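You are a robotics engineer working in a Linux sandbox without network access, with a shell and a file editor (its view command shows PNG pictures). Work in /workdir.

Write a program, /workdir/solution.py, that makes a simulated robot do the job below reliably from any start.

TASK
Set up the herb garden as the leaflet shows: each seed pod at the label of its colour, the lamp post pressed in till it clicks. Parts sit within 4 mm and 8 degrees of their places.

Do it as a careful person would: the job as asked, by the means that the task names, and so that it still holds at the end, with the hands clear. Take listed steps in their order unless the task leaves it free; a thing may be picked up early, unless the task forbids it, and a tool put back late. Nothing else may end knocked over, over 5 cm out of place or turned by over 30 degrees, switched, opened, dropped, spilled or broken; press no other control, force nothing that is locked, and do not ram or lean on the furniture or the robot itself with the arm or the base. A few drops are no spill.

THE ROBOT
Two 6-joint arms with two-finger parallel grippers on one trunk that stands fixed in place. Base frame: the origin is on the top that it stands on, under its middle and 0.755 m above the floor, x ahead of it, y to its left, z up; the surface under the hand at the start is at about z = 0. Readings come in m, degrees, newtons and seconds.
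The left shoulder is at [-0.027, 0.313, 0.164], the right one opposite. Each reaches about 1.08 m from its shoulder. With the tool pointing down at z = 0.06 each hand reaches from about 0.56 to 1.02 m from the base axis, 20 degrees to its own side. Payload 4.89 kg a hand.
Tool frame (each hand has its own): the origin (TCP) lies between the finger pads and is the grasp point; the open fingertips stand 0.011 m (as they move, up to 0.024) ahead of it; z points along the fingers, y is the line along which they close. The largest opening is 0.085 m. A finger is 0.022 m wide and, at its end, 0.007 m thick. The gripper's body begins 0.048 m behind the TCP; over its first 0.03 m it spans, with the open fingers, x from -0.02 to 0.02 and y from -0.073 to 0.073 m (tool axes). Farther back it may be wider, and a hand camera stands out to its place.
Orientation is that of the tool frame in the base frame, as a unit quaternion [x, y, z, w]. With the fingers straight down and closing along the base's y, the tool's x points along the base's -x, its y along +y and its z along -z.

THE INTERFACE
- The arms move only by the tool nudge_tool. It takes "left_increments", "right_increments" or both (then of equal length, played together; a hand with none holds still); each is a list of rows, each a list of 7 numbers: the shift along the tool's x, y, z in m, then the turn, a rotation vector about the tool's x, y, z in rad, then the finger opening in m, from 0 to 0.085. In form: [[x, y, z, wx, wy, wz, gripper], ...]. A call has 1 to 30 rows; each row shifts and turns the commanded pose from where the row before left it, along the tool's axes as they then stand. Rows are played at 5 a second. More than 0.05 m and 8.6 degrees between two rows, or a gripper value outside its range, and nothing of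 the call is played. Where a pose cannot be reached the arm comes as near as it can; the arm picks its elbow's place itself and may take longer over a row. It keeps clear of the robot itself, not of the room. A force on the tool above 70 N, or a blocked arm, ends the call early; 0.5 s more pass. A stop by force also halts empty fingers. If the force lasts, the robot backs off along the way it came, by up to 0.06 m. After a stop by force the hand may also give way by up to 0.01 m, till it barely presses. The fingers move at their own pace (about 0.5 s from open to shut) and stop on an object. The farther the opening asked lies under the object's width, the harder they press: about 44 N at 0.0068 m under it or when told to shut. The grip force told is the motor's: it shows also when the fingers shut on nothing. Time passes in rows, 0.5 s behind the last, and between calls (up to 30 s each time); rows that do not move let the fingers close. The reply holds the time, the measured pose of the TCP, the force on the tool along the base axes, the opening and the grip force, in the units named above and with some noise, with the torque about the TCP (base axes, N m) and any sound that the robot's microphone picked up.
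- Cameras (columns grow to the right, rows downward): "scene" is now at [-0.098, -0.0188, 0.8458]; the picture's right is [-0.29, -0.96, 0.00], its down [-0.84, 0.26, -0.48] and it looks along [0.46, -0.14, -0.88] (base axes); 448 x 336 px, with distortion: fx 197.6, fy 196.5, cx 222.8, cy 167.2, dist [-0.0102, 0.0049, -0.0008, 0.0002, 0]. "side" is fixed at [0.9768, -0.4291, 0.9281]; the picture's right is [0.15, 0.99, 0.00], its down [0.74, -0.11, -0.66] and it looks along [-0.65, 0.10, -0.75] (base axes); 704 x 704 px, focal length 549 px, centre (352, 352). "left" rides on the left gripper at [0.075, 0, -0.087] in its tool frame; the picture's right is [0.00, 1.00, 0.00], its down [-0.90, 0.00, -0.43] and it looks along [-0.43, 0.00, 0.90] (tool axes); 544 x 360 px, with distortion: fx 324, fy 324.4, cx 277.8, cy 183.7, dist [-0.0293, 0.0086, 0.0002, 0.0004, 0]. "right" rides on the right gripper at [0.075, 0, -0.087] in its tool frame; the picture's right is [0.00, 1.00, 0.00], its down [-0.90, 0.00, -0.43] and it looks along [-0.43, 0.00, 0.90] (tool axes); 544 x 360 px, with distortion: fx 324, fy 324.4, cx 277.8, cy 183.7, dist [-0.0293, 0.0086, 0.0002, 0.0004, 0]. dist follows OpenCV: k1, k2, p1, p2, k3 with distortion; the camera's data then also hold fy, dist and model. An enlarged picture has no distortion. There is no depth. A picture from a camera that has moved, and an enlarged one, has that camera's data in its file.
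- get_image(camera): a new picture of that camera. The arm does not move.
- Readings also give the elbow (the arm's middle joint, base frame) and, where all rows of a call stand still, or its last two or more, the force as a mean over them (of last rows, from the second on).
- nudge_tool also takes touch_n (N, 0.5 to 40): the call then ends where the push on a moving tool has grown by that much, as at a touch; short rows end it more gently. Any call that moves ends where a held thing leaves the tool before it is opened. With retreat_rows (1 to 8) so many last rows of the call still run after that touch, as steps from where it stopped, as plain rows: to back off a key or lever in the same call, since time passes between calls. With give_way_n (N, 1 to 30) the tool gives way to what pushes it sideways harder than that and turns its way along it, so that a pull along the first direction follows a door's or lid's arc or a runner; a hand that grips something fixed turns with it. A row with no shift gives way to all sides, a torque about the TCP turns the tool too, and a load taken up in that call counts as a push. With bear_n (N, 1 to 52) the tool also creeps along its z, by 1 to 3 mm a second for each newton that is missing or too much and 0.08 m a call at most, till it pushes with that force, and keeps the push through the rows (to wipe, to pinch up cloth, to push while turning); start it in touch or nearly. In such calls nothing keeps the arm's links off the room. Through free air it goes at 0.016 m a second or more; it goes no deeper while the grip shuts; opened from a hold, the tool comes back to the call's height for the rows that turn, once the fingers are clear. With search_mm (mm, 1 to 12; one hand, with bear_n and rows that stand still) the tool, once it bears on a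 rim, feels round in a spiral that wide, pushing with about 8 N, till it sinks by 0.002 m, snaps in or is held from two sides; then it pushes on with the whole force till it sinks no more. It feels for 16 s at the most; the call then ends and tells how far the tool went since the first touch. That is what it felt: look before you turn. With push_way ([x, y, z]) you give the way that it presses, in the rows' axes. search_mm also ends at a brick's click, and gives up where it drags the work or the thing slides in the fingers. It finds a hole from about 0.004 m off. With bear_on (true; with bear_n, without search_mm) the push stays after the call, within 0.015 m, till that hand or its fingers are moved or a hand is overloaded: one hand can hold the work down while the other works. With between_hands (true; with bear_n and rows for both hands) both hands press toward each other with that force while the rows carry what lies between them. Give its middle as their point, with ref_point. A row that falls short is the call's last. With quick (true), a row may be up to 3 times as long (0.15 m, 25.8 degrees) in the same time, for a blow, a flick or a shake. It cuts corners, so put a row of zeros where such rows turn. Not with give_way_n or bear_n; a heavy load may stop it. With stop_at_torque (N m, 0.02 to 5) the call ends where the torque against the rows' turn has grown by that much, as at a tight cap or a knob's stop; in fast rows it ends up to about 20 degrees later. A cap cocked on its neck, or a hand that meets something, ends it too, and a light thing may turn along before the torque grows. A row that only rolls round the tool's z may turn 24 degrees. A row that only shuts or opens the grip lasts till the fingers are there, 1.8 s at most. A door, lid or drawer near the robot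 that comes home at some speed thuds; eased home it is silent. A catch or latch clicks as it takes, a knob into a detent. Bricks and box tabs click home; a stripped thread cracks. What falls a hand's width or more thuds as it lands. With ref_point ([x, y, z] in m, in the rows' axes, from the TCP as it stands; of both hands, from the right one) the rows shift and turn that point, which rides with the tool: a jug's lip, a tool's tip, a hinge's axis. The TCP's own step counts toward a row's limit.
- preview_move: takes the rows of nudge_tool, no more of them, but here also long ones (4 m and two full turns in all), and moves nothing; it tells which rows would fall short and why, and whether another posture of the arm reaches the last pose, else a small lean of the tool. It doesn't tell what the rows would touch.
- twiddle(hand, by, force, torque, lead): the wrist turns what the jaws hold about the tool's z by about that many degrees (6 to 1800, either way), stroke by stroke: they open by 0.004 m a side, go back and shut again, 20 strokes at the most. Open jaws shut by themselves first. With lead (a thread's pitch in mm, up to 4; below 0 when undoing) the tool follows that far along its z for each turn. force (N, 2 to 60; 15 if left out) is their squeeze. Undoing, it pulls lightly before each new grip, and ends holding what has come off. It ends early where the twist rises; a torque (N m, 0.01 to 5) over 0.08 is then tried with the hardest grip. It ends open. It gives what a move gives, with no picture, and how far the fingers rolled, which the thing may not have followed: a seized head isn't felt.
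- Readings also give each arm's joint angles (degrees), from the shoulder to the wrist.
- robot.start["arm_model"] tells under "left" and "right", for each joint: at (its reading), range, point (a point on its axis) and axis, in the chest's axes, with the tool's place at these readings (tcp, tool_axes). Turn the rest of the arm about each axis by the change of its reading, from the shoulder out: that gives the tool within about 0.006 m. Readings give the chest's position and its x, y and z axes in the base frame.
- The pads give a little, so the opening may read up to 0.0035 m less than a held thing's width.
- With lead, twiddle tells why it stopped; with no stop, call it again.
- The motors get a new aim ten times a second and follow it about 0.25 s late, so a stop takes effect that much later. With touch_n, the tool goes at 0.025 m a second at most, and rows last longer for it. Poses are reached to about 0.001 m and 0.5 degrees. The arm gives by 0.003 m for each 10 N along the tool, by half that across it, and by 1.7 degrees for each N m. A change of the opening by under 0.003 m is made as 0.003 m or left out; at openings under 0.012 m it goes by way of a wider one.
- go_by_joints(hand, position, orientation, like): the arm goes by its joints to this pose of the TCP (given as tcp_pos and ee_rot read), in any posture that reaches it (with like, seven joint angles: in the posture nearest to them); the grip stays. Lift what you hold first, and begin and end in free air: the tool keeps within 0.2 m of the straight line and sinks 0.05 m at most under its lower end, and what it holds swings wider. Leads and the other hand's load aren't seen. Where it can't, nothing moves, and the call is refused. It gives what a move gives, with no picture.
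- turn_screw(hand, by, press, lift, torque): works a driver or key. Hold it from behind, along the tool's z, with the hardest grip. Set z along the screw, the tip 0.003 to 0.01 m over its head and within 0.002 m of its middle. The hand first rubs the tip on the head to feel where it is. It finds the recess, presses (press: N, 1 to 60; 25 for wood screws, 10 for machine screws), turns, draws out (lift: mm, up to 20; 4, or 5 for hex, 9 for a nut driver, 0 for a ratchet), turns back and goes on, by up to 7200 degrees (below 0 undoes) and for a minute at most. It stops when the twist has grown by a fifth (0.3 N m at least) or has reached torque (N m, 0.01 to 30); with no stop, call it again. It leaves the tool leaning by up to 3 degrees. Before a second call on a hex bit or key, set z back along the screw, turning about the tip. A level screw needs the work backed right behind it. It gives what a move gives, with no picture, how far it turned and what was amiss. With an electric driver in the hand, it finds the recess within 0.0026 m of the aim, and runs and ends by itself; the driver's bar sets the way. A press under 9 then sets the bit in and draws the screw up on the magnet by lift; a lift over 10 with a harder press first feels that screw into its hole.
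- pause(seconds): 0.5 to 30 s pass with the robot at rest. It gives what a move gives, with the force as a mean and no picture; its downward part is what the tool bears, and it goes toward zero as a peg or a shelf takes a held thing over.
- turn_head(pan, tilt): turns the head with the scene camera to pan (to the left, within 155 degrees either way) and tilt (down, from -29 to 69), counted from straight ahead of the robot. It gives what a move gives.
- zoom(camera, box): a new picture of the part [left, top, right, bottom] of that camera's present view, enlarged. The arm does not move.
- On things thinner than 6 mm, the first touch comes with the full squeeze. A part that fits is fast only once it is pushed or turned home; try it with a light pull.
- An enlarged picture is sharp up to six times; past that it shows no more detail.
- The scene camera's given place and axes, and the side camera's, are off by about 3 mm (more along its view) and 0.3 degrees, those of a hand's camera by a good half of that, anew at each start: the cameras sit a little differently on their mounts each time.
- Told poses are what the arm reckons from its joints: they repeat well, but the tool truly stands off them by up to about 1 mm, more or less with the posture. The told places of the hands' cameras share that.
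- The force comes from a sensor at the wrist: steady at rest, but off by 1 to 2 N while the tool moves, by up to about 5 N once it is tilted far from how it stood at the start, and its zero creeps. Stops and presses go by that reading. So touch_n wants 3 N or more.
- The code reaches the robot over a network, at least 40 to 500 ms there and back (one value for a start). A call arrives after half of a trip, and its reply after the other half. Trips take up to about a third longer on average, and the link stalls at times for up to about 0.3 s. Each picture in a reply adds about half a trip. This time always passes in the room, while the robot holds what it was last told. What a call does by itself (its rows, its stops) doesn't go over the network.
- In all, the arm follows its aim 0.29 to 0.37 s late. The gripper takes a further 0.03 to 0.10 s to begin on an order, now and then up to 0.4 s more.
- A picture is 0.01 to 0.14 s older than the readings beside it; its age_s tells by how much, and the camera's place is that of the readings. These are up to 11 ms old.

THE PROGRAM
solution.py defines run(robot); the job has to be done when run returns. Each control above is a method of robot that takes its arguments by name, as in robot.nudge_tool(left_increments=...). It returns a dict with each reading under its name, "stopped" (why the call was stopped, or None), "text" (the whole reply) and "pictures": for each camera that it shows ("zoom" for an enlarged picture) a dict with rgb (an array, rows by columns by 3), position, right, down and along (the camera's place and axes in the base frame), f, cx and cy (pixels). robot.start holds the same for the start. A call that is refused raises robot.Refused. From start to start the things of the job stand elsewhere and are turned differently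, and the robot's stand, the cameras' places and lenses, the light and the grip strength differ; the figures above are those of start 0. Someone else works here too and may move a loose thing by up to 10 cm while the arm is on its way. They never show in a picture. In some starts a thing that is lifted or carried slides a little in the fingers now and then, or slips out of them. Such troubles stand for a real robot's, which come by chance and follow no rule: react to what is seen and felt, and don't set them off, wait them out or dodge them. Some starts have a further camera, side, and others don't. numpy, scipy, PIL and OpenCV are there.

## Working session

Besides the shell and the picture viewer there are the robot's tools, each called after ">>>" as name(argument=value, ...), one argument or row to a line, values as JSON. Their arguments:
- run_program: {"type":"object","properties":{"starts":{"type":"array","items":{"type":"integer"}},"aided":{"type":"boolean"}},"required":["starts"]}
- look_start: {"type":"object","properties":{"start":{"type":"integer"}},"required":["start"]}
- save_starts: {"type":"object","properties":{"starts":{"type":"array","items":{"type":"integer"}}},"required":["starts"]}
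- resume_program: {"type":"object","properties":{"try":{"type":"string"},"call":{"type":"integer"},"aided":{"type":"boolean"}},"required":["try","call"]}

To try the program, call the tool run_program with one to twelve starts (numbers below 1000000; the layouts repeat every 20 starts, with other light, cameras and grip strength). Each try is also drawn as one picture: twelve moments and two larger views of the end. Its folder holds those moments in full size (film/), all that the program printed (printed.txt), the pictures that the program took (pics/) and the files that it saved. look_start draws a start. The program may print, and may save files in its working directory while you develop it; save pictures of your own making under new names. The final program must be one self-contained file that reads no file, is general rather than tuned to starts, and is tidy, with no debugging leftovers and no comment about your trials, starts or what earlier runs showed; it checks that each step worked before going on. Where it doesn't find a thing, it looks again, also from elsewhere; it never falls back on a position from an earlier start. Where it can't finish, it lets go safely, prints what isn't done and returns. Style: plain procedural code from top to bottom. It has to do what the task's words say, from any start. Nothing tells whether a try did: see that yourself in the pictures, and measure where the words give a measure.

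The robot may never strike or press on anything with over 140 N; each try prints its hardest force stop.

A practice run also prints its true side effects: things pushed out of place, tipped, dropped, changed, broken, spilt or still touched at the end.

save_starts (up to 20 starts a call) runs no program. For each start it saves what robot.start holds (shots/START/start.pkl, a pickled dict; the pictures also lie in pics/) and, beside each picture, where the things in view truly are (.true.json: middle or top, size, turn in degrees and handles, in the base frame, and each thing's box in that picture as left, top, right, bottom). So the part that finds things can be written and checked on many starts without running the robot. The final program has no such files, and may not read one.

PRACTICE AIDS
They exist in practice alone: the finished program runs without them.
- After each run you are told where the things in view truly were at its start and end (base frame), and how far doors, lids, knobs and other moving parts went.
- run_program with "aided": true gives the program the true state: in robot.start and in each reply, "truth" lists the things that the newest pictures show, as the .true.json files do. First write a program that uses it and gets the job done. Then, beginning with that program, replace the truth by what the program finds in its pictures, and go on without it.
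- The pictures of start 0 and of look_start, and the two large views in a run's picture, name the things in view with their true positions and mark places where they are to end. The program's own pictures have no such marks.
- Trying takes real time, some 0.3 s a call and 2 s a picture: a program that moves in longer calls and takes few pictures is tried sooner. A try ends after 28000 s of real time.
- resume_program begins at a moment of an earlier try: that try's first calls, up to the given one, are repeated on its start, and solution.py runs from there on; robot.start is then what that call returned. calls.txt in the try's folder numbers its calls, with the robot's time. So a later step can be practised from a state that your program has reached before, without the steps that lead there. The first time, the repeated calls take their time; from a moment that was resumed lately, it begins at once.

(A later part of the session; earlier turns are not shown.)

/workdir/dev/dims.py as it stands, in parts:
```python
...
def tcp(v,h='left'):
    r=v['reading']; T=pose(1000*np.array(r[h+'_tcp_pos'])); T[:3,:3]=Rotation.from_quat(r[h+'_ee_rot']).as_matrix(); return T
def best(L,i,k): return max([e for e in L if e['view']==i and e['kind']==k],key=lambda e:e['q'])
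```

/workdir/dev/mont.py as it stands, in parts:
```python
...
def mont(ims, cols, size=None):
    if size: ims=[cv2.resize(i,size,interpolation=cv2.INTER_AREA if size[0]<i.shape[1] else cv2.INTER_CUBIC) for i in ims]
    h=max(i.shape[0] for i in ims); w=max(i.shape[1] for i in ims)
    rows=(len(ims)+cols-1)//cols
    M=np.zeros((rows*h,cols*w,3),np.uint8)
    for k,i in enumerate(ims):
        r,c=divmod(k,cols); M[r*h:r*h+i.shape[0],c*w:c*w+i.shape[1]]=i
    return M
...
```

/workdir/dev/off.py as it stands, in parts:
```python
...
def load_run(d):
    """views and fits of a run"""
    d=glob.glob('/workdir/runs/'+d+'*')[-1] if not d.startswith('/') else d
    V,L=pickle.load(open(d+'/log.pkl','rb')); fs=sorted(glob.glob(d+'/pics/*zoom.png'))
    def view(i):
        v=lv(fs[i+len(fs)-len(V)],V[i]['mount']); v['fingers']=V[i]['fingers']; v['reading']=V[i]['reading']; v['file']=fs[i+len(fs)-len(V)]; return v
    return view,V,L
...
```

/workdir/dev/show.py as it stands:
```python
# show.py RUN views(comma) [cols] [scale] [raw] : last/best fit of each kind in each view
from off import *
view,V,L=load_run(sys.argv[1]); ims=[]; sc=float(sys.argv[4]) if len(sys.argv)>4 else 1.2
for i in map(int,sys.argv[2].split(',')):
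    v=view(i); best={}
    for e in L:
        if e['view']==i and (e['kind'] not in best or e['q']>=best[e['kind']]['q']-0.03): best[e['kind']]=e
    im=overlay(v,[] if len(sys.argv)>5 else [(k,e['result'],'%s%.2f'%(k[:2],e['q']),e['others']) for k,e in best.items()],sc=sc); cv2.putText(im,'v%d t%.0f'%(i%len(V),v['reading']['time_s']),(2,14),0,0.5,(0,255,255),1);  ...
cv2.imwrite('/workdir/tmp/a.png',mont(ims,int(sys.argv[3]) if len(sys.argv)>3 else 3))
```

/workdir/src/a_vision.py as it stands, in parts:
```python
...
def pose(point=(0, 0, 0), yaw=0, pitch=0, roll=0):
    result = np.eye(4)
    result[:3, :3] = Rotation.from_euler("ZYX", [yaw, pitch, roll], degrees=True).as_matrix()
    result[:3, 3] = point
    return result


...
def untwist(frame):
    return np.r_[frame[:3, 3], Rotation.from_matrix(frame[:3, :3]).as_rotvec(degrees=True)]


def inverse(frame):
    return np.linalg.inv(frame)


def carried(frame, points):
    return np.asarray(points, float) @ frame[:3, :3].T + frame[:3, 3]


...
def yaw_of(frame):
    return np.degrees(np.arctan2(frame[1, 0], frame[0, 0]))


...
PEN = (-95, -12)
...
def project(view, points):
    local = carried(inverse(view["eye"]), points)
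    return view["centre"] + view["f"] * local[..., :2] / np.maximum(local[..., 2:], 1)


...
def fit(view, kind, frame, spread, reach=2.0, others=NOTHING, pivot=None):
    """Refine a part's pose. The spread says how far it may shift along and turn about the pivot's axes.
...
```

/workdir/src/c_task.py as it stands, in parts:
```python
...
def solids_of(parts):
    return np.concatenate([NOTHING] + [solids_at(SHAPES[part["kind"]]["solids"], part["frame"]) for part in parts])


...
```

>>> run_program(
  starts=[0,1,3,6],
)

```text
start 0: the program ran to its end; ended at 115 s after 67 calls; force stops 0; side effects: garden deck is still touched; picture: runs/014_start0/film.png
truly, at the start (base frame, m): herb garden tank middle [0.334, -0.156, 0.038], turned -88.0 degrees; water circulator middle [0.25, 0.067, 0.025], turned 0.0 degrees; planting deck middle [0.375, 0.231, 0.019], turned -180.0 degrees; water gauge middle [0.315, 0.067, 0.039], turned -90.0 degrees; net basket middle [0.247, -0.38, 0.03], turned -90.0 degrees; sprouting dome middle [0.247, -0.55, 0.024], turned -90.0 degrees; net basket middle [0.311, -0.38, 0.03], turned -90.0 degrees; sprouting dome middle [0.311, -0.55, 0.024], turned -90.0 degrees; net basket middle [0.375, -0.38, 0.03], turned -90.0 degrees; sprouting dome middle [0.375, -0.55, 0.024], turned -90.0 degrees; net basket middle [0.439, -0.38, 0.03], turned -90.0 degrees; sprouting dome middle [0.439, -0.55, 0.024], turned -90.0 degrees; net basket middle [0.503, -0.38, 0.03], turned -90.0 degrees; sprouting dome middle [0.503, -0.55, 0.024], turned -90.0 degrees; green seed pod middle [0.439, -0.465, 0.034], turned -90.0 degrees; yellow seed pod middle [0.247, -0.465, 0.034], turned -90.0 degrees
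truly, at the end (base frame, m): herb garden tank middle [0.334, -0.156, 0.038], turned -88.0 degrees; water circulator middle [0.307, -0.062, 0.027], turned -89.0 degrees; planting deck middle [0.231, -0.202, 0.338], turned 180.0 degrees; water gauge middle [0.315, 0.067, 0.039], turned -90.0 degrees; net basket middle [0.247, -0.38, 0.03], turned -90.0 degrees; sprouting dome middle [0.247, -0.55, 0.024], turned -90.0 degrees; net basket middle [0.311, -0.38, 0.03], turned -90.0 degrees; sprouting dome middle [0.311, -0.55, 0.024], turned -90.0 degrees; net basket middle [0.375, -0.38, 0.03], turned -90.0 degrees; sprouting dome middle [0.375, -0.55, 0.024], turned -90.0 degrees; net basket middle [0.439, -0.38, 0.03], turned -90.0 degrees; sprouting dome middle [0.439, -0.55, 0.024], turned -90.0 degrees; net basket middle [0.503, -0.38, 0.03], turned -90.0 degrees; sprouting dome middle [0.503, -0.55, 0.024], turned -90.0 degrees; green seed pod middle [0.439, -0.465, 0.034], turned -90.0 degrees; yellow seed pod middle [0.247, -0.465, 0.034], turned -90.0 degrees
circulator
  . cal view [0.01 1.05 0.24 0.13 0.01 0.06] 0.83 (v1)
  . cal view [ 4.31  0.36  0.7  -0.16 -0.2   0.11] 0.85 (v2)
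  . cal view [ 0.82  1.79 -0.11  0.01 -0.08 -0.02] 0.83 (v3)
  . cal view [ 1.4  -1.5   0.24  0.09  0.02 -0.01] 0.9 (v4)
  . cal left [-1.01 -0.78 -0.48 -0.11 -0.17  0.01  0.04 -2.37  0.8  -0.01  0.    0.02] 0.23 (v4)
  . seen dec(376,231)0.94 lam(376,87)1.00 pos(501,66)0.56 gau(316,67)0.52 cir(250,68)0.68 (v5)
  . plan circulator at [250.2   67.87   6.36] lean, room [0 8 8] turns 131.85 50.07 (v5)
  . hover circulator [250.49  66.77   6.28] moved [ 0.29 -1.09 -0.08  0.01 -0.    0.12] 0.89 (v6)
  . grip 9.9 43.8 [-0.24 -0.32 -0.08 -0.17  0.18 -0.25] [-0.3, 0.6, -0.3] (v6)
  . in hand [ 0.44  0.25  0.04 -0.1  -0.98 -0.03] [0.87 0.8  0.73 0.71] (v7)
  . garden [-0.04 -0.29 -0.08 -0.02 -0.03 -0.  ] 0.86 (v7)
  . in hand [-0.46 -0.47  0.08  0.11  1.18 -0.16] [0.82 0.85 0.84 0.76] (v8)
  . mark pen [ 0.2  -0.3   0.14 -0.01  0.   -0.23] 0.74 (v8)
  .   at 3.5 [ 0.69 -0.33  3.03 -0.23 -0.26 -0.28] [0.6, 0.8, -0.4] (v8)
    [left t=60] [307.4 -62.1  61.4] [-0.3, 0.8, 0.1] stopped in row 6 (left hand): TOUCH
  .   at -3 [ 0.2  -0.22 -0.07 -0.23 -0.26 -0.28] [-0.3, 0.8, 0.1] (v8)
  . check [-0.19  0.07  0.26  0.04 -0.   -0.42] 0.75 (v9)
  CP circulator t=64.6
deck
  . seen dec(376,231)0.97 lam(375,88)1.00 pos(500,67)0.57 gau(315,68)0.48 (v10)
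  . plan deck at [375.69 231.03   5.91] lean, room [0 8 8] turns 1.33 148.52 (v10)
  . hover deck [374.84 231.56   6.47] moved [ 0.86 -0.53  0.56  0.03  0.02  0.09] 0.95 (v11)
  . grip 17.9 43.4 [-0.45  0.04 -0.53  0.09 -0.17 -0.2 ] [-0.5, 1.4, 1.6] (v11)
  . in hand [-0.57  0.52 -0.11  0.04  0.25  0.01] [0.87 0.87 0.87 0.87] (v12)
  . garden [ 0.    0.02 -0.11 -0.   -0.    0.13] 0.49 (v12)
Stopped: the tank was not found. Not done: deck, gauge, basket 1, basket 2, basket 3, basket 4, basket 5, pod 1, pod 2, pod 3, pod 4, pod 5, dome 1, dome 2, dome 3, dome 4, dome 5, post, lamp
END cpu 25 views 18

start 1: the program ran to its end; ended at 100 s after 54 calls; force stops 0; side effects: garden pump is still touched; picture: runs/014_start1/film.png
truly, at the start (base frame, m): herb garden tank middle [0.287, -0.16, 0.038], turned 33.0 degrees; water circulator middle [0.25, 0.067, 0.025], turned 0.0 degrees; planting deck middle [0.375, 0.231, 0.019], turned -180.0 degrees; water gauge middle [0.315, 0.067, 0.039], turned -90.0 degrees; net basket middle [0.247, -0.38, 0.03], turned -90.0 degrees; sprouting dome middle [0.247, -0.55, 0.024], turned -90.0 degrees; net basket middle [0.311, -0.359, 0.03], turned -118.0 degrees; sprouting dome middle [0.311, -0.55, 0.024], turned -90.0 degrees; net basket middle [0.375, -0.38, 0.03], turned -90.0 degrees; sprouting dome middle [0.375, -0.55, 0.024], turned -90.0 degrees; net basket middle [0.439, -0.38, 0.03], turned -90.0 degrees; sprouting dome middle [0.439, -0.55, 0.024], turned -90.0 degrees; net basket middle [0.503, -0.38, 0.03], turned -90.0 degrees; sprouting dome middle [0.503, -0.55, 0.024], turned -90.0 degrees; green seed pod middle [0.439, -0.465, 0.034], turned -90.0 degrees; yellow seed pod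 middle [0.247, -0.465, 0.034], turned -90.0 degrees
truly, at the end (base frame, m): herb garden tank middle [0.287, -0.16, 0.038], turned 33.0 degrees; water circulator middle [0.22, -0.232, 0.034], turned -147.0 degrees; planting deck middle [0.375, 0.231, 0.019], turned -180.0 degrees; water gauge middle [0.315, 0.067, 0.039], turned -90.0 degrees; net basket middle [0.247, -0.38, 0.03], turned -90.0 degrees; sprouting dome middle [0.247, -0.55, 0.024], turned -90.0 degrees; net basket middle [0.311, -0.359, 0.03], turned -118.0 degrees; sprouting dome middle [0.311, -0.55, 0.024], turned -90.0 degrees; net basket middle [0.375, -0.38, 0.03], turned -90.0 degrees; sprouting dome middle [0.375, -0.55, 0.024], turned -90.0 degrees; net basket middle [0.439, -0.38, 0.03], turned -90.0 degrees; sprouting dome middle [0.439, -0.55, 0.024], turned -90.0 degrees; net basket middle [0.503, -0.38, 0.03], turned -90.0 degrees; sprouting dome middle [0.503, -0.55, 0.024], turned -90.0 degrees; green seed pod middle [0.439, -0.465, 0.034], turned -90.0 degrees; yellow seed pod middle [0.247, -0.465, 0.034], turned -90.0 degrees
1.44 -0.16  0.17  0.33  0.24 -0.02] 0.91 (v4)
  . cal left [ 0.49 -2.32 -0.76 -0.32 -0.35 -0.22  0.46 -2.28  1.21 -0.    0.01  0.21] 0.24 (v4)
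  . seen dec(375,231)0.95 lam(375,88)1.00 pos(500,67)0.67 gau(315,68)0.53 cir(250,68)0.79 (v5)
  . plan circulator at [249.54  68.01   6.38] lean, room [0 8 8] turns 131.67 7.09 (v5)
  . hover circulator [249.65  66.89   6.82] moved [ 0.12 -1.12  0.43 -0.   -0.    0.24] 0.89 (v6)
  . grip 9.9 34.7 [-0.39 -0.03  0.05 -0.11 -0.08 -0.26] [-0.1, 0.0, 0.6] (v6)
  . in hand [ 0.12  0.41 -0.09 -0.15  1.6  -0.15] [0.74 0.73 0.57 0.67] (v7)
  . garden [ 0.4  -0.01  0.12 -0.03 -0.01  0.04] 0.74 (v7)
  . in hand [ 0.05  0.13 -0.78  0.15  0.33  0.13] [0.79 0.65 0.8  0.76] (v8)
  . mark pen [ 0.26  0.06  0.1  -0.01  0.    0.45] 0.82 (v8)
    [left t=67] [ 220.4 -230.5   68.6] [-0.2, 0.2, -0.3] stopped in row 5 (left hand): TOUCH
  .   at 3.5 [-0.58 -0.43  7.84  0.1  -0.13  0.12] [-0.2, 0.2, -0.3] (v8)
  . in hand [-0.51 -0.09  0.27  0.02 -0.14 -0.14] [0.78 0.79 0.61 0.64] (v9)
  . garden [-0.06 -0.58 -0.16 -0.02 -0.01 -0.02] 0.68 (v9)
  . in hand [ 0.37  0.17 -0.07  0.12  0.14  0.19] [0.78 0.7  0.82 0.8 ] (v10)
  . mark pen [ 0.36  0.22  0.13 -0.02 -0.   -0.16] 0.83 (v10)
    [left t=78] [ 219.6 -231.4   68.1] [0.2, 0.2, -0.6] stopped in row 6 (left hand): TOUCH
  .   at 3.5 [ 0.19 -0.43  7.3  -0.04  0.19 -0.36] [0.2, 0.2, -0.6] (v10)
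  . in hand [-0.05  0.07 -0.06 -0.03  0.03 -0.48] [0.78 0.76 0.72 0.7 ] (v11)
  . garden [-0.    0.22 -0.29 -0.02  0.   -0.  ] 0.7 (v11)
  . in hand [ 0.37 -0.01 -0.27  0.21  0.32  0.23] [0.78 0.7  0.72 0.7 ] (v12)
  . mark pen [ 0.21  0.04  0.15 -0.01  0.   -0.1 ] 0.86 (v12)
    [left t=89] [ 219.6 -231.6   68.7] [0.0, 0.6, 0.3] stopped in row 5 (left hand): TOUCH
  .   at 3.5 [ 0.   -0.39  8.48 -0.01  0.23 -0.27] [0.0, 0.6, 0.3] (v12)
  . in hand [-0.07 -0.11  0.48  0.02 -0.39 -0.15] [0.74 0.78 0.7  0.5 ] (v13)
  . garden [ 0.05 -0.18 -0.09 -0.01  0.   -0.06] 0.79 (v13)
  . in hand [-0.12  0.26 -0.51  0.09  0.3   0.53] [0.84 0.76 0.78 0.85] (v14)
  . mark pen [ 0.43 -0.2   0.09  0.    0.   -0.01] 0.8 (v14)
    [left t=100] [ 219.7 -231.7   68.5] [-0.2, 0.8, 0.1] stopped in row 4 (left hand): TOUCH
  .   at 3.5 [ 0.39 -0.56  8.43 -0.16 -0.13  0.07] [-0.2, 0.8, 0.1] (v14)
Stopped: the circulator did not go in. Not done: circulator, deck, gauge, basket 1, basket 2, basket 3, basket 4, basket 5, pod 1, pod 2, pod 3, pod 4, pod 5, dome 1, dome 2, dome 3, dome 4, dome 5, post, lamp
END cpu 12 views 15

start 3: the program ran to its end; ended at 144 s after 80 calls; force stops 0; side effects: garden deck is still touched; picture: runs/014_start3/film.png
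truly, at the start (base frame, m): herb garden tank middle [0.33, -0.142, 0.038], turned -88.0 degrees; water circulator middle [0.244, 0.079, 0.025], turned 3.0 degrees; planting deck middle [0.36, 0.25, 0.019], turned -177.0 degrees; water gauge middle [0.353, 0.059, 0.039], turned 104.0 degrees; net basket middle [0.247, -0.38, 0.03], turned -90.0 degrees; sprouting dome middle [0.247, -0.55, 0.024], turned -90.0 degrees; net basket middle [0.313, -0.411, 0.03], turned 73.0 degrees; sprouting dome middle [0.311, -0.55, 0.024], turned -90.0 degrees; net basket middle [0.375, -0.38, 0.03], turned -90.0 degrees; sprouting dome middle [0.375, -0.55, 0.024], turned -90.0 degrees; net basket middle [0.439, -0.38, 0.03], turned -90.0 degrees; sprouting dome middle [0.439, -0.55, 0.024], turned -90.0 degrees; net basket middle [0.503, -0.38, 0.03], turned -90.0 degrees; sprouting dome middle [0.503, -0.55, 0.024], turned -90.0 degrees; green seed pod middle [0.439, -0.465, 0.034], turned -90.0 degrees; yellow seed pod middle [0.247, -0.465, 0.034], turned -90.0 degrees
truly, at the end (base frame, m): herb garden tank middle [0.33, -0.142, 0.038], turned -88.0 degrees; water circulator middle [0.304, -0.048, 0.027], turned -89.0 degrees; planting deck middle [0.224, -0.188, 0.33], turned -180.0 degrees; water gauge middle [0.353, 0.059, 0.039], turned 104.0 degrees; net basket middle [0.247, -0.38, 0.03], turned -90.0 degrees; sprouting dome middle [0.247, -0.55, 0.024], turned -90.0 degrees; net basket middle [0.313, -0.411, 0.03], turned 73.0 degrees; sprouting dome middle [0.311, -0.55, 0.024], turned -90.0 degrees; net basket middle [0.375, -0.38, 0.03], turned -90.0 degrees; sprouting dome middle [0.375, -0.55, 0.024], turned -90.0 degrees; net basket middle [0.439,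 -0.38, 0.03], turned -90.0 degrees; sprouting dome middle [0.439, -0.55, 0.024], turned -90.0 degrees; net basket middle [0.503, -0.38, 0.03], turned -90.0 degrees; sprouting dome middle [0.503, -0.55, 0.024], turned -90.0 degrees; green seed pod middle [0.439, -0.465, 0.034], turned -90.0 degrees; yellow seed pod middle [0.247, -0.465, 0.034], turned -90.0 degrees
circulator
  . cal view [-0.57 -0.37  0.21  0.01  0.09  0.03] 0.83 (v1)
  . cal view [-2.21  1.92 -0.15 -0.15 -0.12  0.05] 0.87 (v2)
  . cal view [-0.78 -0.48 -1.31 -0.23 -0.22 -0.16] 0.84 (v3)
  . cal view [ 0.68  1.82  0.43 -0.01  0.07 -0.  ] 0.91 (v4)
  . cal left [ 1.51  0.57  0.54 -0.12 -0.05 -0.12  1.33  0.91 -0.45  0.    0.01  0.11] 0.22 (v4)
  . seen dec(360,250)0.99 lam(368,107)1.00 pos(496,93)0.69 gau(353,59)0.56 cir(244,79)0.67 (v5)
  . plan circulator at [243.58  79.14   6.42] lean, room [0 8 8] turns 134.16 49.32 (v5)
  . hover circulator [244.89  77.83   8.63] moved [ 1.24 -1.37  2.21  0.01  0.    0.45] 0.87 (v6)
  . grip 10.0 34.7 [ 0.05 -0.36  0.25  0.08  0.07 -0.06] [0.8, 0.1, 0.6] (v6)
  . in hand [ 0.04 -0.08 -1.    0.02 -0.67 -0.41] [0.84 0.81 0.86 0.83] (v7)
  . garden [ 0.23 -0.29 -0.69 -0.04 -0.02 -0.07] 0.82 (v7)
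  . in hand [-0.81 -0.16 -1.2  -0.15  2.52  0.07] [0.77 0.79 0.83 0.71] (v8)
  . mark pen [ 0.18  0.04  0.13 -0.01  0.    0.04] 0.79 (v8)
  .   at 3.5 [ 0.06 -0.35  3.54  0.1  -0.11 -0.2 ] [-0.3, 0.4, -0.1] (v8)
    [left t=62] [302.3 -48.2  61.4] [-0.1, 0.2, 0.4] stopped in row 5 (left hand): TOUCH
  .   at -3 [ 0.17  0.15  1.64  0.1  -0.11 -0.2 ] [-0.1, 0.2, 0.4] (v8)
  . check [ 0.08  0.05  0.25  0.04  0.   -0.16] 0.72 (v9)
  CP circulator t=66.5
deck
  . seen dec(360,250)0.99 lam(368,107)1.00 pos(496,93)0.64 gau(353,59)0.55 (v10)
  . plan deck at [360.03 249.85   8.53] lean, room [0 8 8] turns 1.26 147.99 (v10)
  . hover deck [359.96 249.38   8.37] moved [ 0.09  0.46 -0.17  0.02 -0.    0.14] 0.93 (v11)
  . grip 18.0 35.1 [-0.11 -0.26 -0.29  0.27  0.16 -0.21] [0.8, -0.6, 1.1] (v11)
    [left t=90] [357.  295.1  69. ] [-0.3, -0.1, -0.4] stopped in row 1 (left hand): the held thing left the tool; the commanded pose is now the measured one
lost
  . seen dec(361,251)0.99 lam(368,107)0.99 pos(496,93)0.67 gau(353,59)0.58 (v13)
  . plan deck at [360.9  251.1    8.12] lean, room [0 8 8] turns 1.78 147.99 (v13)
  . hover deck [361.07 250.68   8.37] moved [-0.14  0.43  0.25  0.01 -0.    0.12] 0.95 (v14)
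  . grip 18.0 34.3 [-0.16 -0.11 -0.59 -0.08 -0.   -0.17] [1.0, -0.5, 0.9] (v14)
  . in hand [ 0.98  0.05  4.45 -0.4   0.01 -0.15] [0.73 0.78 0.78 0.78] (v15)
  . garden [ 0.   -0.14 -0.01  0.    0.    0.23] 0.43 (v15)
Stopped: the tank was not found. Not done: deck, gauge, basket 1, basket 2, basket 3, basket 4, basket 5, pod 1, pod 2, pod 3, pod 4, pod 5, dome 1, dome 2, dome 3, dome 4, dome 5, post, lamp
END cpu 30 views 21

start 6: the program ran to its end; ended at 189 s after 99 calls; force stops 0; side effects: none; picture: runs/014_start6/film.png
truly, at the start (base frame, m): herb garden tank middle [0.362, -0.15, 0.038], turned 8.0 degrees; water circulator middle [0.25, 0.067, 0.025], turned 0.0 degrees; planting deck middle [0.375, 0.231, 0.019], turned -180.0 degrees; water gauge middle [0.318, 0.041, 0.039], turned 136.0 degrees; net basket middle [0.247, -0.38, 0.03], turned -90.0 degrees; sprouting dome middle [0.247, -0.55, 0.024], turned -90.0 degrees; net basket middle [0.311, -0.38, 0.03], turned -90.0 degrees; sprouting dome middle [0.311, -0.55, 0.024], turned -90.0 degrees; net basket middle [0.375, -0.38, 0.03], turned -90.0 degrees; sprouting dome middle [0.375, -0.55, 0.024], turned -90.0 degrees; net basket middle [0.439, -0.38, 0.03], turned -90.0 degrees; sprouting dome middle [0.439, -0.55, 0.024], turned -90.0 degrees; net basket middle [0.503, -0.38, 0.03], turned -90.0 degrees; sprouting dome middle [0.503, -0.55, 0.024], turned -90.0 degrees; green seed pod middle [0.439, -0.465, 0.034], turned -90.0 degrees; yellow seed pod middle [0.247, -0.465, 0.034], turned -90.0 degrees
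truly, at the end (base frame, m): herb garden tank middle [0.362, -0.15, 0.038], turned 8.0 degrees; water circulator middle [0.271, -0.186, 0.027], turned 8.0 degrees; planting deck middle [0.38, -0.34, 0.038], turned -180.0 degrees; water gauge middle [0.318, 0.041, 0.039], turned 136.0 degrees; net basket middle [0.222, -0.381, 0.027], turned -90.0 degrees; sprouting dome middle [0.247, -0.55, 0.024], turned -90.0 degrees; net basket middle [0.357, -0.408, 0.023], turned -91.0 degrees; sprouting dome middle [0.311, -0.55, 0.024], turned -90.0 degrees; net basket middle [0.403, -0.407, 0.031], turned -53.0 degrees; sprouting dome middle [0.375, -0.55, 0.024], turned -90.0 degrees; net basket middle [0.442, -0.406, 0.031], turned -93.0 degrees; sprouting dome middle [0.439, -0.55, 0.024], turned -90.0 degrees; net basket middle [0.473, -0.448, 0.03], turned -176.0 degrees; sprouting dome middle [0.503, -0.55, 0.024], turned -90.0 degrees; green seed pod middle [0.439, -0.465, 0.034], turned -90.0 degrees; yellow seed pod middle [0.247, -0.465, 0.034], turned -90.0 degrees
7)
  . in hand [ 0.15 -0.37  0.53  0.04 -0.6   1.3 ] [0.79 0.77 0.75 0.79] (v8)
  . mark pen [-1.02  0.97  0.02  0.01  0.    1.19] 0.79 (v8)
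    [left t=54] [ 270.5 -187.3   68.4] [-0.1, 0.5, 0.8] stopped in row 6 (left hand): TOUCH
  .   at 3.5 [ 0.46  0.12  6.16  0.01  0.05 -0.1 ] [-0.1, 0.5, 0.8] (v8)
  . in hand [ 0.36  0.24 -0.48 -0.1   0.25 -0.51] [0.83 0.82 0.75 0.78] (v9)
  . garden [-0.08 -0.17 -0.11 -0.    0.01 -0.03] 0.84 (v9)
  . in hand [-0.35 -0.18  0.42 -0.01 -0.6   0.5 ] [0.83 0.77 0.79 0.81] (v10)
  . mark pen [-0.66 -1.3   0.07 -0.02  0.   -0.13] 0.88 (v10)
    [left t=64] [ 270.6 -190.4   69.4] [-0.1, 0.5, 0.8] stopped in row 6 (left hand): TOUCH
  .   at 3.5 [-0.18 -0.45  7.27  0.3   0.07 -0.11] [-0.1, 0.5, 0.8] (v10)
  . in hand [ 0.24  0.38 -0.49 -0.1   0.73 -0.66] [0.83 0.81 0.62 0.77] (v11)
  . garden [-0.14  0.14  0.17  0.01  0.01 -0.03] 0.84 (v11)
  . in hand [ 0.79  0.18 -0.73 -0.08 -0.73 -0.96] [0.84 0.73 0.74 0.73] (v12)
  . mark pen [-0.85  1.21  0.01  0.01 -0.   -0.12] 0.79 (v12)
  .   at 3.5 [ 0.04 -0.13  3.58  0.08 -0.07 -0.01] [-0.3, 0.6, -0.5] (v12)
    [left t=75] [ 270.3 -186.4   61.5] [0.1, 0.2, 0.7] stopped in row 6 (left hand): TOUCH
  .   at -3 [ 0.01 -0.33  0.48  0.08 -0.07 -0.01] [0.1, 0.2, 0.7] (v12)
  . check [-0.5   1.89  0.23 -0.03 -0.01 -0.11] 0.84 (v13)
  CP circulator t=79.5
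deck
  . seen dec(376,231)0.94 lam(376,88)1.00 pos(501,67)0.67 gau(318,42)0.59 (v14)
  . plan deck at [376.08 231.28   6.43] lean, room [0 8 8] turns 1.34 -119.44 (v14)
  . hover deck [374.65 231.72   7.17] moved [ 1.43 -0.44  0.74  0.02  0.02 -0.02] 0.96 (v15)
  . grip 17.9 30.1 [-0.11 -0.11 -0.17 -0.01 -0.17  0.  ] [-0.9, 0.8, 0.5] (v15)
  . in hand [ 0.84  0.87  5.83 -0.46  0.28  0.16] [0.15 0.82 0.82 0.82] (v16)
  . garden [ 0.    1.15 -0.04  0.    0.   -0.23] 0.47 (v16)
    [left t=122] [ 392.7 -250.5  359.5] [0.1, 1.9, -0.9] heard: thud | stopped in row 7 (left hand): the held thing left the tool; the commanded pose is now the measured one
lost
  . seen lam(376,88)0.99 pos(501,66)0.63 gau(319,42)0.58 (v22)
  . seen lam(376,88)0.95 pos(502,67)0.63 gau(319,42)0.63 (v23)
  . seen lam(375,88)0.98 gau(318,41)0.55 (v24)
  . seen lam(375,88)0.82 pos(500,67)0.62 gau(318,42)0.62 (v25)
  . seen lam(376,87)0.79 gau(319,41)0.62 (v26)
Stopped: the deck was not found. Not done: deck, gauge, basket 1, basket 2, basket 3, basket 4, basket 5, pod 1, pod 2, pod 3, pod 4, pod 5, dome 1, dome 2, dome 3, dome 4, dome 5, post, lamp
END cpu 49 views 27
```

```bash
cd /workdir
cat runs/014_start6/calls.txt | sed -n 55,90p | cut -c1-230; python3 dev/show.py 014_start1 8,10,12,14 2 1.5
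```

```text
55 84.8 s nudge_tool
56 85.0 s zoom
57 90.4 s preview_move
58 94.9 s nudge_tool
59 95.1 s zoom
60 96.4 s nudge_tool
61 98.3 s nudge_tool
62 99.9 s nudge_tool
63 101.4 s nudge_tool
64 108.0 s nudge_tool
65 108.1 s zoom
66 108.5 s preview_move
67 114.2 s nudge_tool
68 114.4 s zoom
69 116.3 s preview_move
70 118.1 s nudge_tool
71 118.2 s zoom
72 120.2 s preview_move
73 122.5 s nudge_tool
74 122.7 s preview_move
75 124.6 s nudge_tool
76 124.8 s zoom
77 127.2 s preview_move
78 129.4 s nudge_tool
79 129.5 s zoom
80 138.0 s nudge_tool
81 139.1 s nudge_tool
82 139.3 s zoom
83 139.5 s preview_move
84 146.3 s nudge_tool
85 147.8 s nudge_tool
86 147.9 s zoom
87 153.6 s preview_move
88 160.4 s nudge_tool
89 162.1 s nudge_tool
90 162.2 s zoom
```

View /workdir/tmp/a.png

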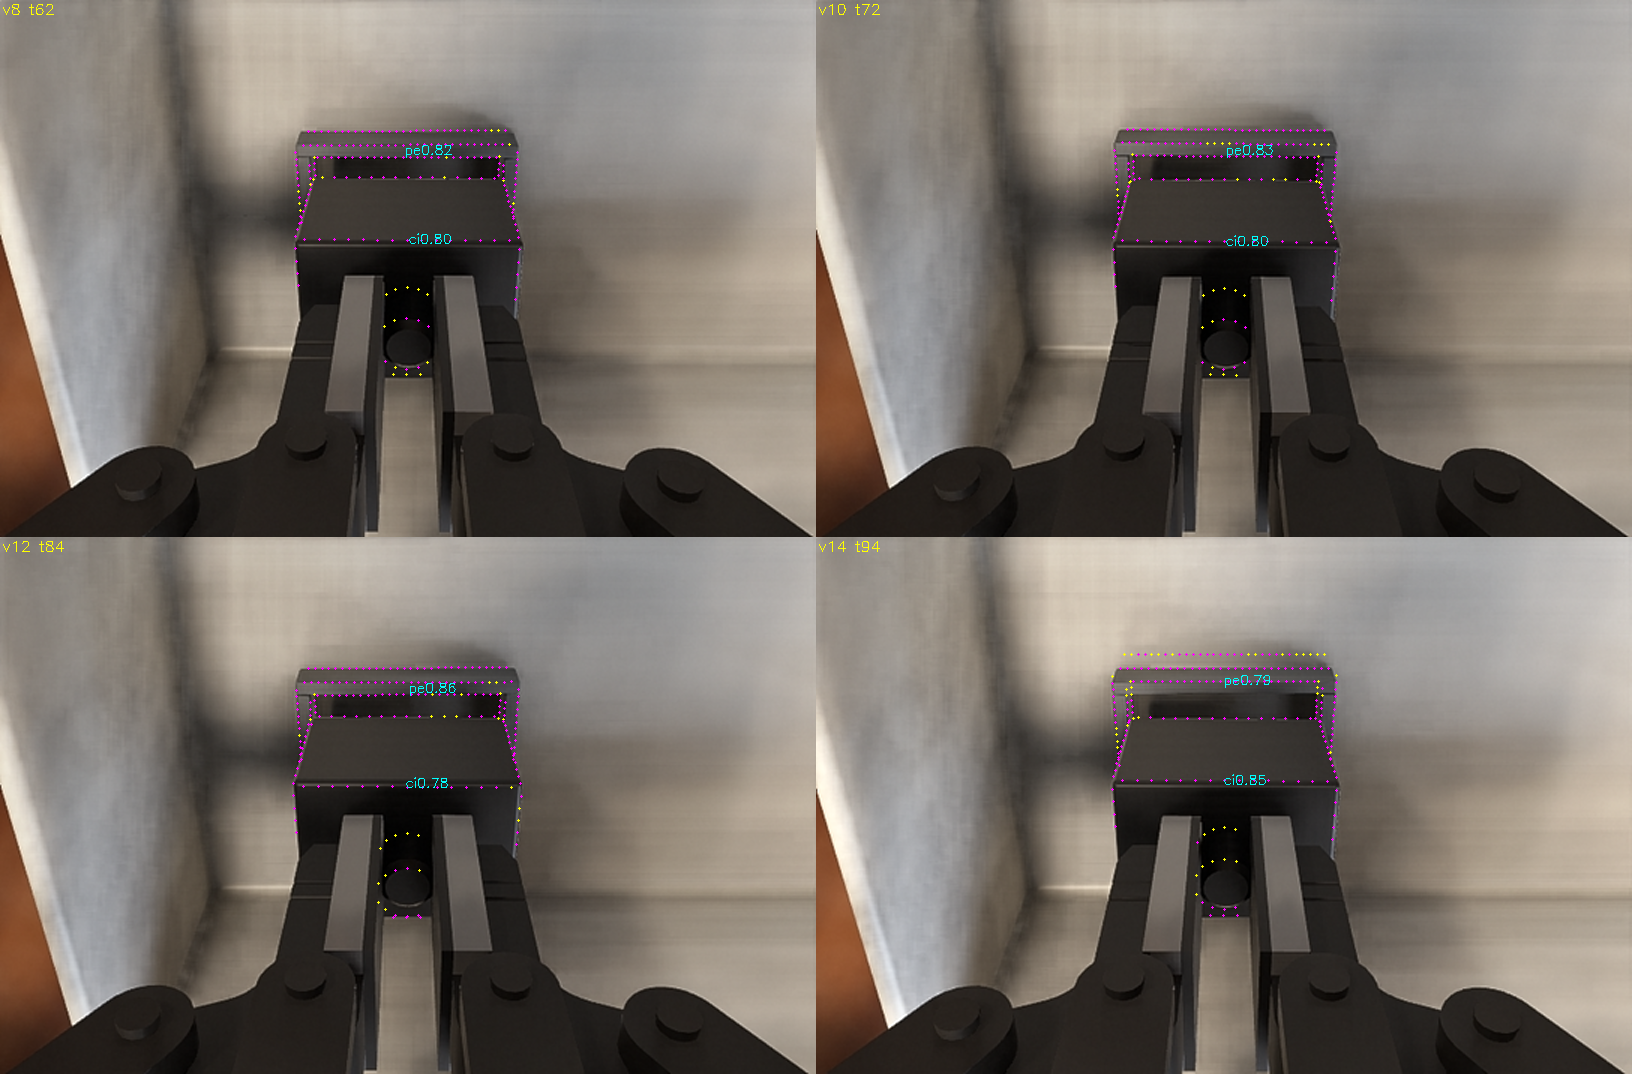

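```bash
cd /workdir && cat > dev/t11.py <<'E'
from dims import *
ims=[]
for run,i in (('014_start6',8),('014_start6',12),('014_start6',13),('014_start0',8),('014_start0',9),('014_start3',9)):
    view,V,L=load_run(run); v=view(i)
    T=best(L,i,'circulator')['result']; c=project(v,carried(T,[(0,0,8)]))[0].astype(int)
    a,b=max(0,c[0]-110),max(0,c[1]-105)
    im=cv2.resize(v['rgb'][b:b+190,a:a+220,::-1],None,fx=2.4,fy=2.4,interpolation=cv2.INTER_CUBIC)
    im=np.clip((im/255.)**0.6*255,0,255).astype(np.uint8); ims.append(im)
cv2.imwrite('/workdir/tmp/a.png',mont(ims,3))
E
python3 dev/t11.py; head -20 runs/014_start6/printed.txt
```

```text
circulator
  . cal view [-0.48  0.55 -0.5   0.18 -0.13  0.01] 0.92 (v1)
  . cal view [-1.62  4.84 -0.13  0.42  0.11 -0.05] 0.91 (v2)
  . cal view [-1.04 -0.09 -0.07 -0.17 -0.11  0.03] 0.85 (v3)
  . cal view [ 1.68  1.87 -0.4   0.48 -0.08 -0.02] 0.93 (v4)
  . cal left [ 2.95  0.   -0.6   0.09 -0.12  0.01 -0.6   2.41  0.25  0.01 -0.01 -0.02] 0.17 (v4)
  . seen dec(376,231)0.97 lam(375,88)1.00 pos(501,67)0.63 gau(318,42)0.63 cir(250,68)0.60 (v5)
  . plan circulator at [249.82  67.98   6.06] lean, room [0. 8. 8.] turns 132.0 156.37 (v5)
  . hover circulator [249.61  66.96   6.99] moved [-0.21 -1.02  0.94 -0.01 -0.01 -0.03] 0.89 (v6)
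  . grip 10.1 29.6 [ 0.64  0.11 -0.14 -0.19 -0.02  0.25] [-0.5, 0.3, 0.3] (v6)
  . in hand [ 0.18 -0.09 -0.37  0.06 -0.18  0.45] [0.83 0.79 0.82 0.79] (v7)
  . garden [ 0.17 -1.1   0.86  0.01  0.01  0.29] 0.86 (v7)
  . in hand [ 0.15 -0.37  0.53  0.04 -0.6   1.3 ] [0.79 0.77 0.75 0.79] (v8)
  . mark pen [-1.02  0.97  0.02  0.01  0.    1.19] 0.79 (v8)
    [left t=54] [ 270.5 -187.3   68.4] [-0.1, 0.5, 0.8] stopped in row 6 (left hand): TOUCH
  .   at 3.5 [ 0.46  0.12  6.16  0.01  0.05 -0.1 ] [-0.1, 0.5, 0.8] (v8)
  . in hand [ 0.36  0.24 -0.48 -0.1   0.25 -0.51] [0.83 0.82 0.75 0.78] (v9)
  . garden [-0.08 -0.17 -0.11 -0.    0.01 -0.03] 0.84 (v9)
  . in hand [-0.35 -0.18  0.42 -0.01 -0.6   0.5 ] [0.83 0.77 0.79 0.81] (v10)
  . mark pen [-0.66 -1.3   0.07 -0.02  0.   -0.13] 0.88 (v10)
```

View /workdir/tmp/a.png

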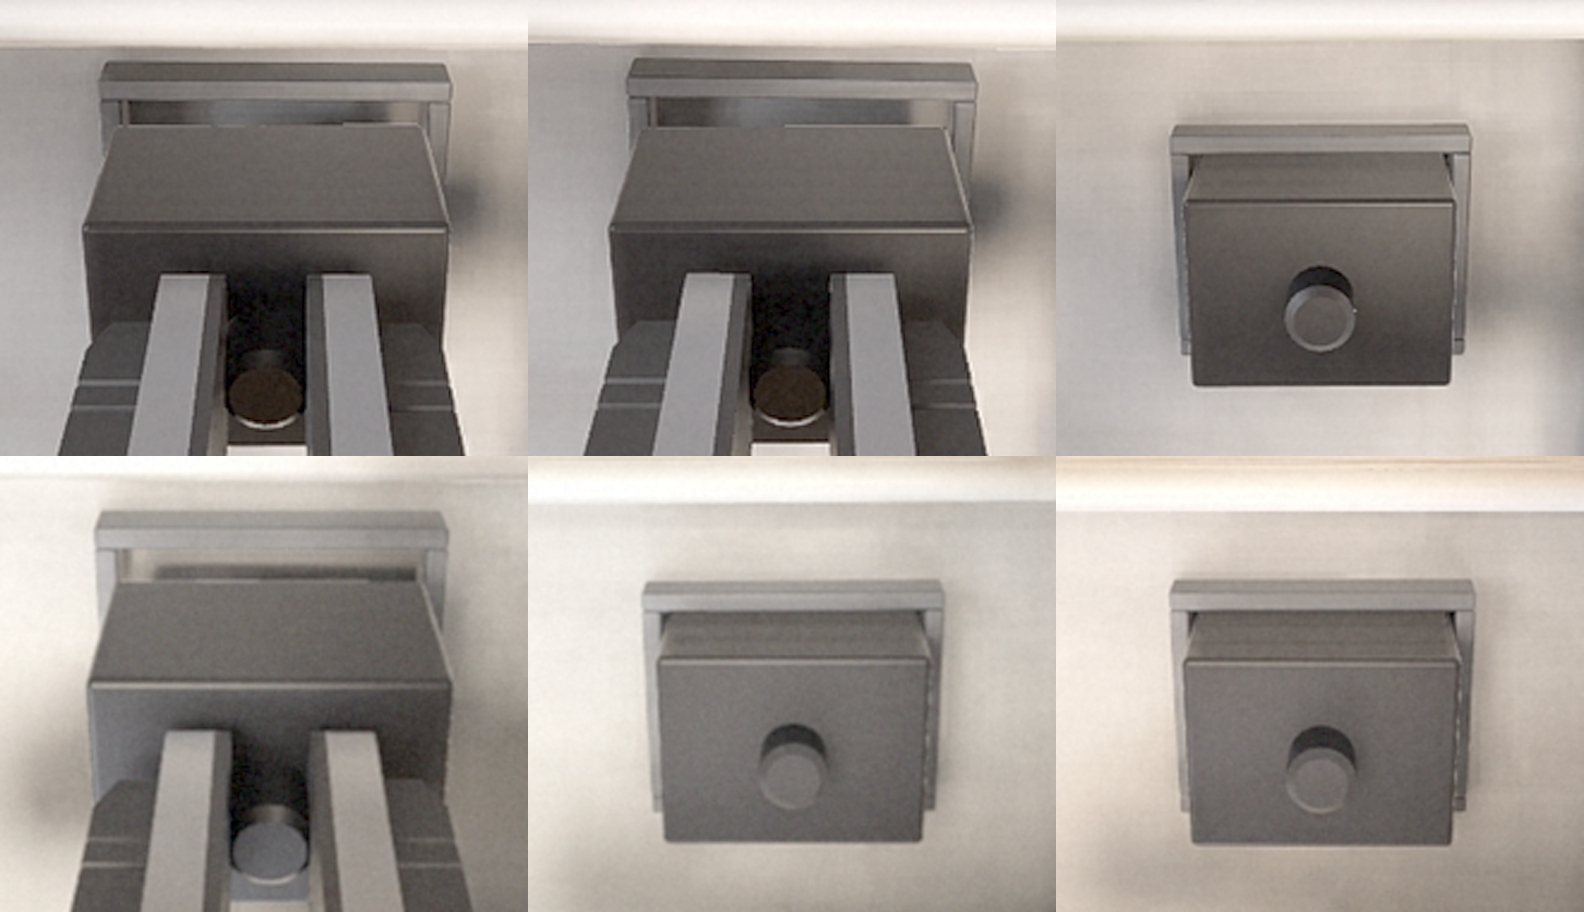

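```bash
cd /workdir && cat > dev/t12.py <<'E'
from dims import *
for run in ('014_start0','014_start1','014_start3','014_start6'):
    view,V,L=load_run(run); mount=V[6]['mount']
    g=[e for e in L if e['view']==7 and e['kind']=='tank'][0]['guess']
    print(run,g[:3,3],yaw_of(g))
    for i in (1,2,3,4):
        v=view(i); v['eye']=v['told']@mount
        t,q=fit(v,'tank',g,(2,2,.1,.05,.05,1),1.5)
        G=g@pose((*PEN,0)); f,q2=fit(v,'pen',G,(2,2,.05,.05,.05,.3),1.2,solids_of([dict(kind='tank',frame=g)]))
        print('  v',i,'tank',untwist(inverse(g)@t)[[0,1,2,5]],'%.2f'%q,'pen',untwist(inverse(G)@f)[[0,1,2,5]],'%.2f'%q2)
    for i in range(7,15):
        es=[e for e in L if e['view']==i and e['kind'] in('pen','tank')]
        if es and (run[-1] in '16' or i<9):
            G=g@pose((*PEN,0)); v=view(i); c=best(L,i,'circulator')['result']
            print('  v',i,es[0]['kind'],*['%s %.2f'%(untwist(inverse(G if e['kind']=='pen' else g)@e['result'])[[0,1,2,5]],e['q']) for e in es[:3]], '| circ in hand',untwist(inverse(pose(tcp(v)[:3,3],yaw_of(g)))@c)[:5])
E
python3 dev/t12.py
```

```text
014_start0 [ 322.47 -156.78    0.28] -88.40657368646768
  v 1 tank [-0.22  0.02 -0.    0.03] 0.80 pen [ 0.32  0.73 -0.   -0.  ] 0.62
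  v 2 tank [-0.15 -0.06  0.02 -0.01] 0.85 pen [-0.17  1.04 -0.    0.04] 0.64
  v 3 tank [ 0.    0.14 -0.02 -0.02] 0.85 pen [ 0.15 -0.13  0.   -0.02] 0.48
  v 4 tank [ 0.25 -0.01 -0.01 -0.04] 0.88 pen [0.3  0.37 0.   0.01] 0.67
  v 7 tank [-0.04 -0.29 -0.08 -0.  ] 0.86 [-0.05 -0.28 -0.08 -0.  ] 0.85 [-0.06 -0.3  -0.05 -0.  ] 0.86 | circ in hand [ -0.24   0.14 -53.62   1.17  -0.06]
  v 8 pen [ 0.16 -0.59  0.02 -0.23] 0.74 [ 0.16 -0.59  0.02 -0.23] 0.74 [ 0.11 -3.45  0.   -0.15] 0.61 | circ in hand [  0.21  -1.5  -53.44  -2.93  -0.08]
014_start1 [ 293.73 -170.24    0.45] 32.422513033579776
  v 1 tank [ 0.17  0.24 -0.   -0.01] 0.89 pen [ 1.02  0.57 -0.   -0.02] 0.75
  v 2 tank [-0.01  0.01  0.02 -0.04] 0.84 pen [-0.47  0.24 -0.   -0.01] 0.77
  v 3 tank [ 0.01 -0.37  0.01  0.04] 0.83 pen [ 0.21 -0.78  0.    0.01] 0.63
  v 4 tank [-0.2  -0.   -0.03  0.01] 0.92 pen [-0.21  0.21 -0.    0.03] 0.80
  v 7 tank [ 0.4  -0.01  0.12  0.04] 0.74 [ 0.39 -0.01  0.11  0.03] 0.73 [ 0.4  -0.    0.11  0.03] 0.74 | circ in hand [  0.63   1.49 -53.33   0.38   2.42]
  v 8 pen [ 0.66 -0.01  0.21  0.49] 0.82 [ 0.66 -0.01  0.21  0.49] 0.82 [ 3.53 -0.02  0.16  0.61] 0.72 | circ in hand [  0.68  -0.63 -54.15   0.5   -3.32]
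  v 9 tank [ 0.34 -0.59 -0.04  0.01] 0.68 [ 0.33 -0.66 -0.18 -0.01] 0.68 [ 0.34 -0.59 -0.04  0.01] 0.68 | circ in hand [  0.31  -0.4  -53.37  -0.25   0.72]
  v 10 pen [ 0.7  -0.39  0.06 -0.15] 0.83 [ 0.7  -0.39  0.06 -0.15] 0.83 [ 1.49  1.   -0.03  4.77] 0.60 | circ in hand [  0.42  -0.61 -53.66   0.23   3.86]
  v 11 tank [ 0.33 -0.37 -0.33  0.01] 0.70 [ 0.33 -0.37 -0.33  0.01] 0.70 [ 0.33 -0.37 -0.33  0.01] 0.70 | circ in hand [  0.81  -0.29 -52.7    0.07  -0.24]
  v 12 pen [ 0.55 -0.35 -0.2  -0.09] 0.86 [ 0.55 -0.35 -0.2  -0.09] 0.86 [ 1.36  1.04 -0.38  4.82] 0.62 | circ in hand [  0.78   0.33 -52.45   0.06  -0.36]
  v 13 tank [ 0.38 -0.56 -0.41 -0.05] 0.79 [ 0.39 -0.56 -0.42 -0.05] 0.79 [ 0.4  -0.56 -0.43 -0.05] 0.79 | circ in hand [  0.55  -1.02 -54.33  -0.33  -0.22]
  v 14 pen [ 0.81 -0.67 -0.33 -0.06] 0.80 [ 0.81 -0.67 -0.33 -0.06] 0.80 [ 0.82  2.47 -0.29 -0.12] 0.79 | circ in hand [  0.76  -0.75 -53.5    0.07   4.  ]
014_start3 [ 318.18 -142.68    1.86] -88.45886077975668
  v 1 tank [-0.02 -0.04  0.    0.04] 0.82 pen [ 0.42  0.3  -0.   -0.04] 0.66
  v 2 tank [ 0.22  0.01  0.02 -0.  ] 0.86 pen [ 0.29  1.25 -0.    0.02] 0.62
  v 3 tank [-0.06 -0.17 -0.04 -0.03] 0.87 pen [ 0.1  -0.37  0.    0.01] 0.60
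  v 4 tank [-0.14  0.09  0.02 -0.01] 0.91 pen [-0.52  0.16  0.    0.05] 0.74
  v 7 tank [ 0.23 -0.29 -0.69 -0.07] 0.82 [ 0.22 -0.29 -0.68 -0.07] 0.82 [ 0.22 -0.3  -0.67 -0.08] 0.82 | circ in hand [  0.24  -0.54 -51.05  -1.85  -0.15]
  v 8 pen [ 0.4  -0.12 -0.6  -0.04] 0.79 [ 0.4  -0.12 -0.6  -0.04] 0.79 [ 0.41  2.55 -0.68  0.14] 0.73 | circ in hand [ -0.11  -0.77 -51.03  -2.35   0.47]
014_start6 [ 363.69 -162.17    0.14] 7.575149832778867
  v 1 tank [ 0.08  0.06 -0.    0.02] 0.92 pen [ 0.58  0.25 -0.   -0.  ] 0.79
  v 2 tank [ 0.09  0.03 -0.   -0.06] 0.88 pen [-0.37  0.65  0.   -0.01] 0.76
  v 3 tank [-0.01 -0.12  0.01 -0.01] 0.85 pen [-0.77 -0.43  0.   -0.01] 0.58
  v 4 tank [-0.13  0.02 -0.01  0.01] 0.91 pen [-0.36  0.49  0.    0.03] 0.80
  v 7 tank [ 0.17 -1.1   0.86  0.29] 0.86 [ 0.18 -1.1   0.86  0.29] 0.86 [ 0.19 -1.1   0.86  0.29] 0.86 | circ in hand [  0.53   0.54 -53.26   0.14  -0.57]
  v 8 pen [-0.79 -0.61  0.91  1.48] 0.79 [-0.42 -3.13  0.88  0.06] 0.74 [-0.43 -0.25  0.84  0.1 ] 0.79 | circ in hand [  0.32   0.5  -53.79   0.45   0.06]
  v 9 tank [ 0.1  -1.26  0.76  0.26] 0.84 [ 0.1  -1.26  0.76  0.26] 0.84 [ 0.09 -1.25  0.74  0.25] 0.85 | circ in hand [  0.21  -0.69 -53.3   -0.54  -0.04]
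  v 10 pen [-0.51 -3.    0.86  0.13] 0.88 [-0.51 -3.    0.87  0.13] 0.88 [-0.46 -0.1   0.82 -0.19] 0.81 | circ in hand [  0.49   0.7  -53.72   0.78  -0.15]
  v 11 tank [-0.04 -1.12  0.93  0.23] 0.84 [-0.04 -1.11  0.91  0.23] 0.84 [-0.04 -1.11  0.91  0.22] 0.84 | circ in hand [ -0.12  -0.46 -53.23  -0.43   0.13]
  v 12 pen [-0.85 -0.3   0.99  0.11] 0.79 [-0.86 -0.3   0.98  0.11] 0.78 [-0.82 -3.15  0.99  0.06] 0.72 | circ in hand [ -0.24  -0.11 -52.49   1.02   0.11]
```

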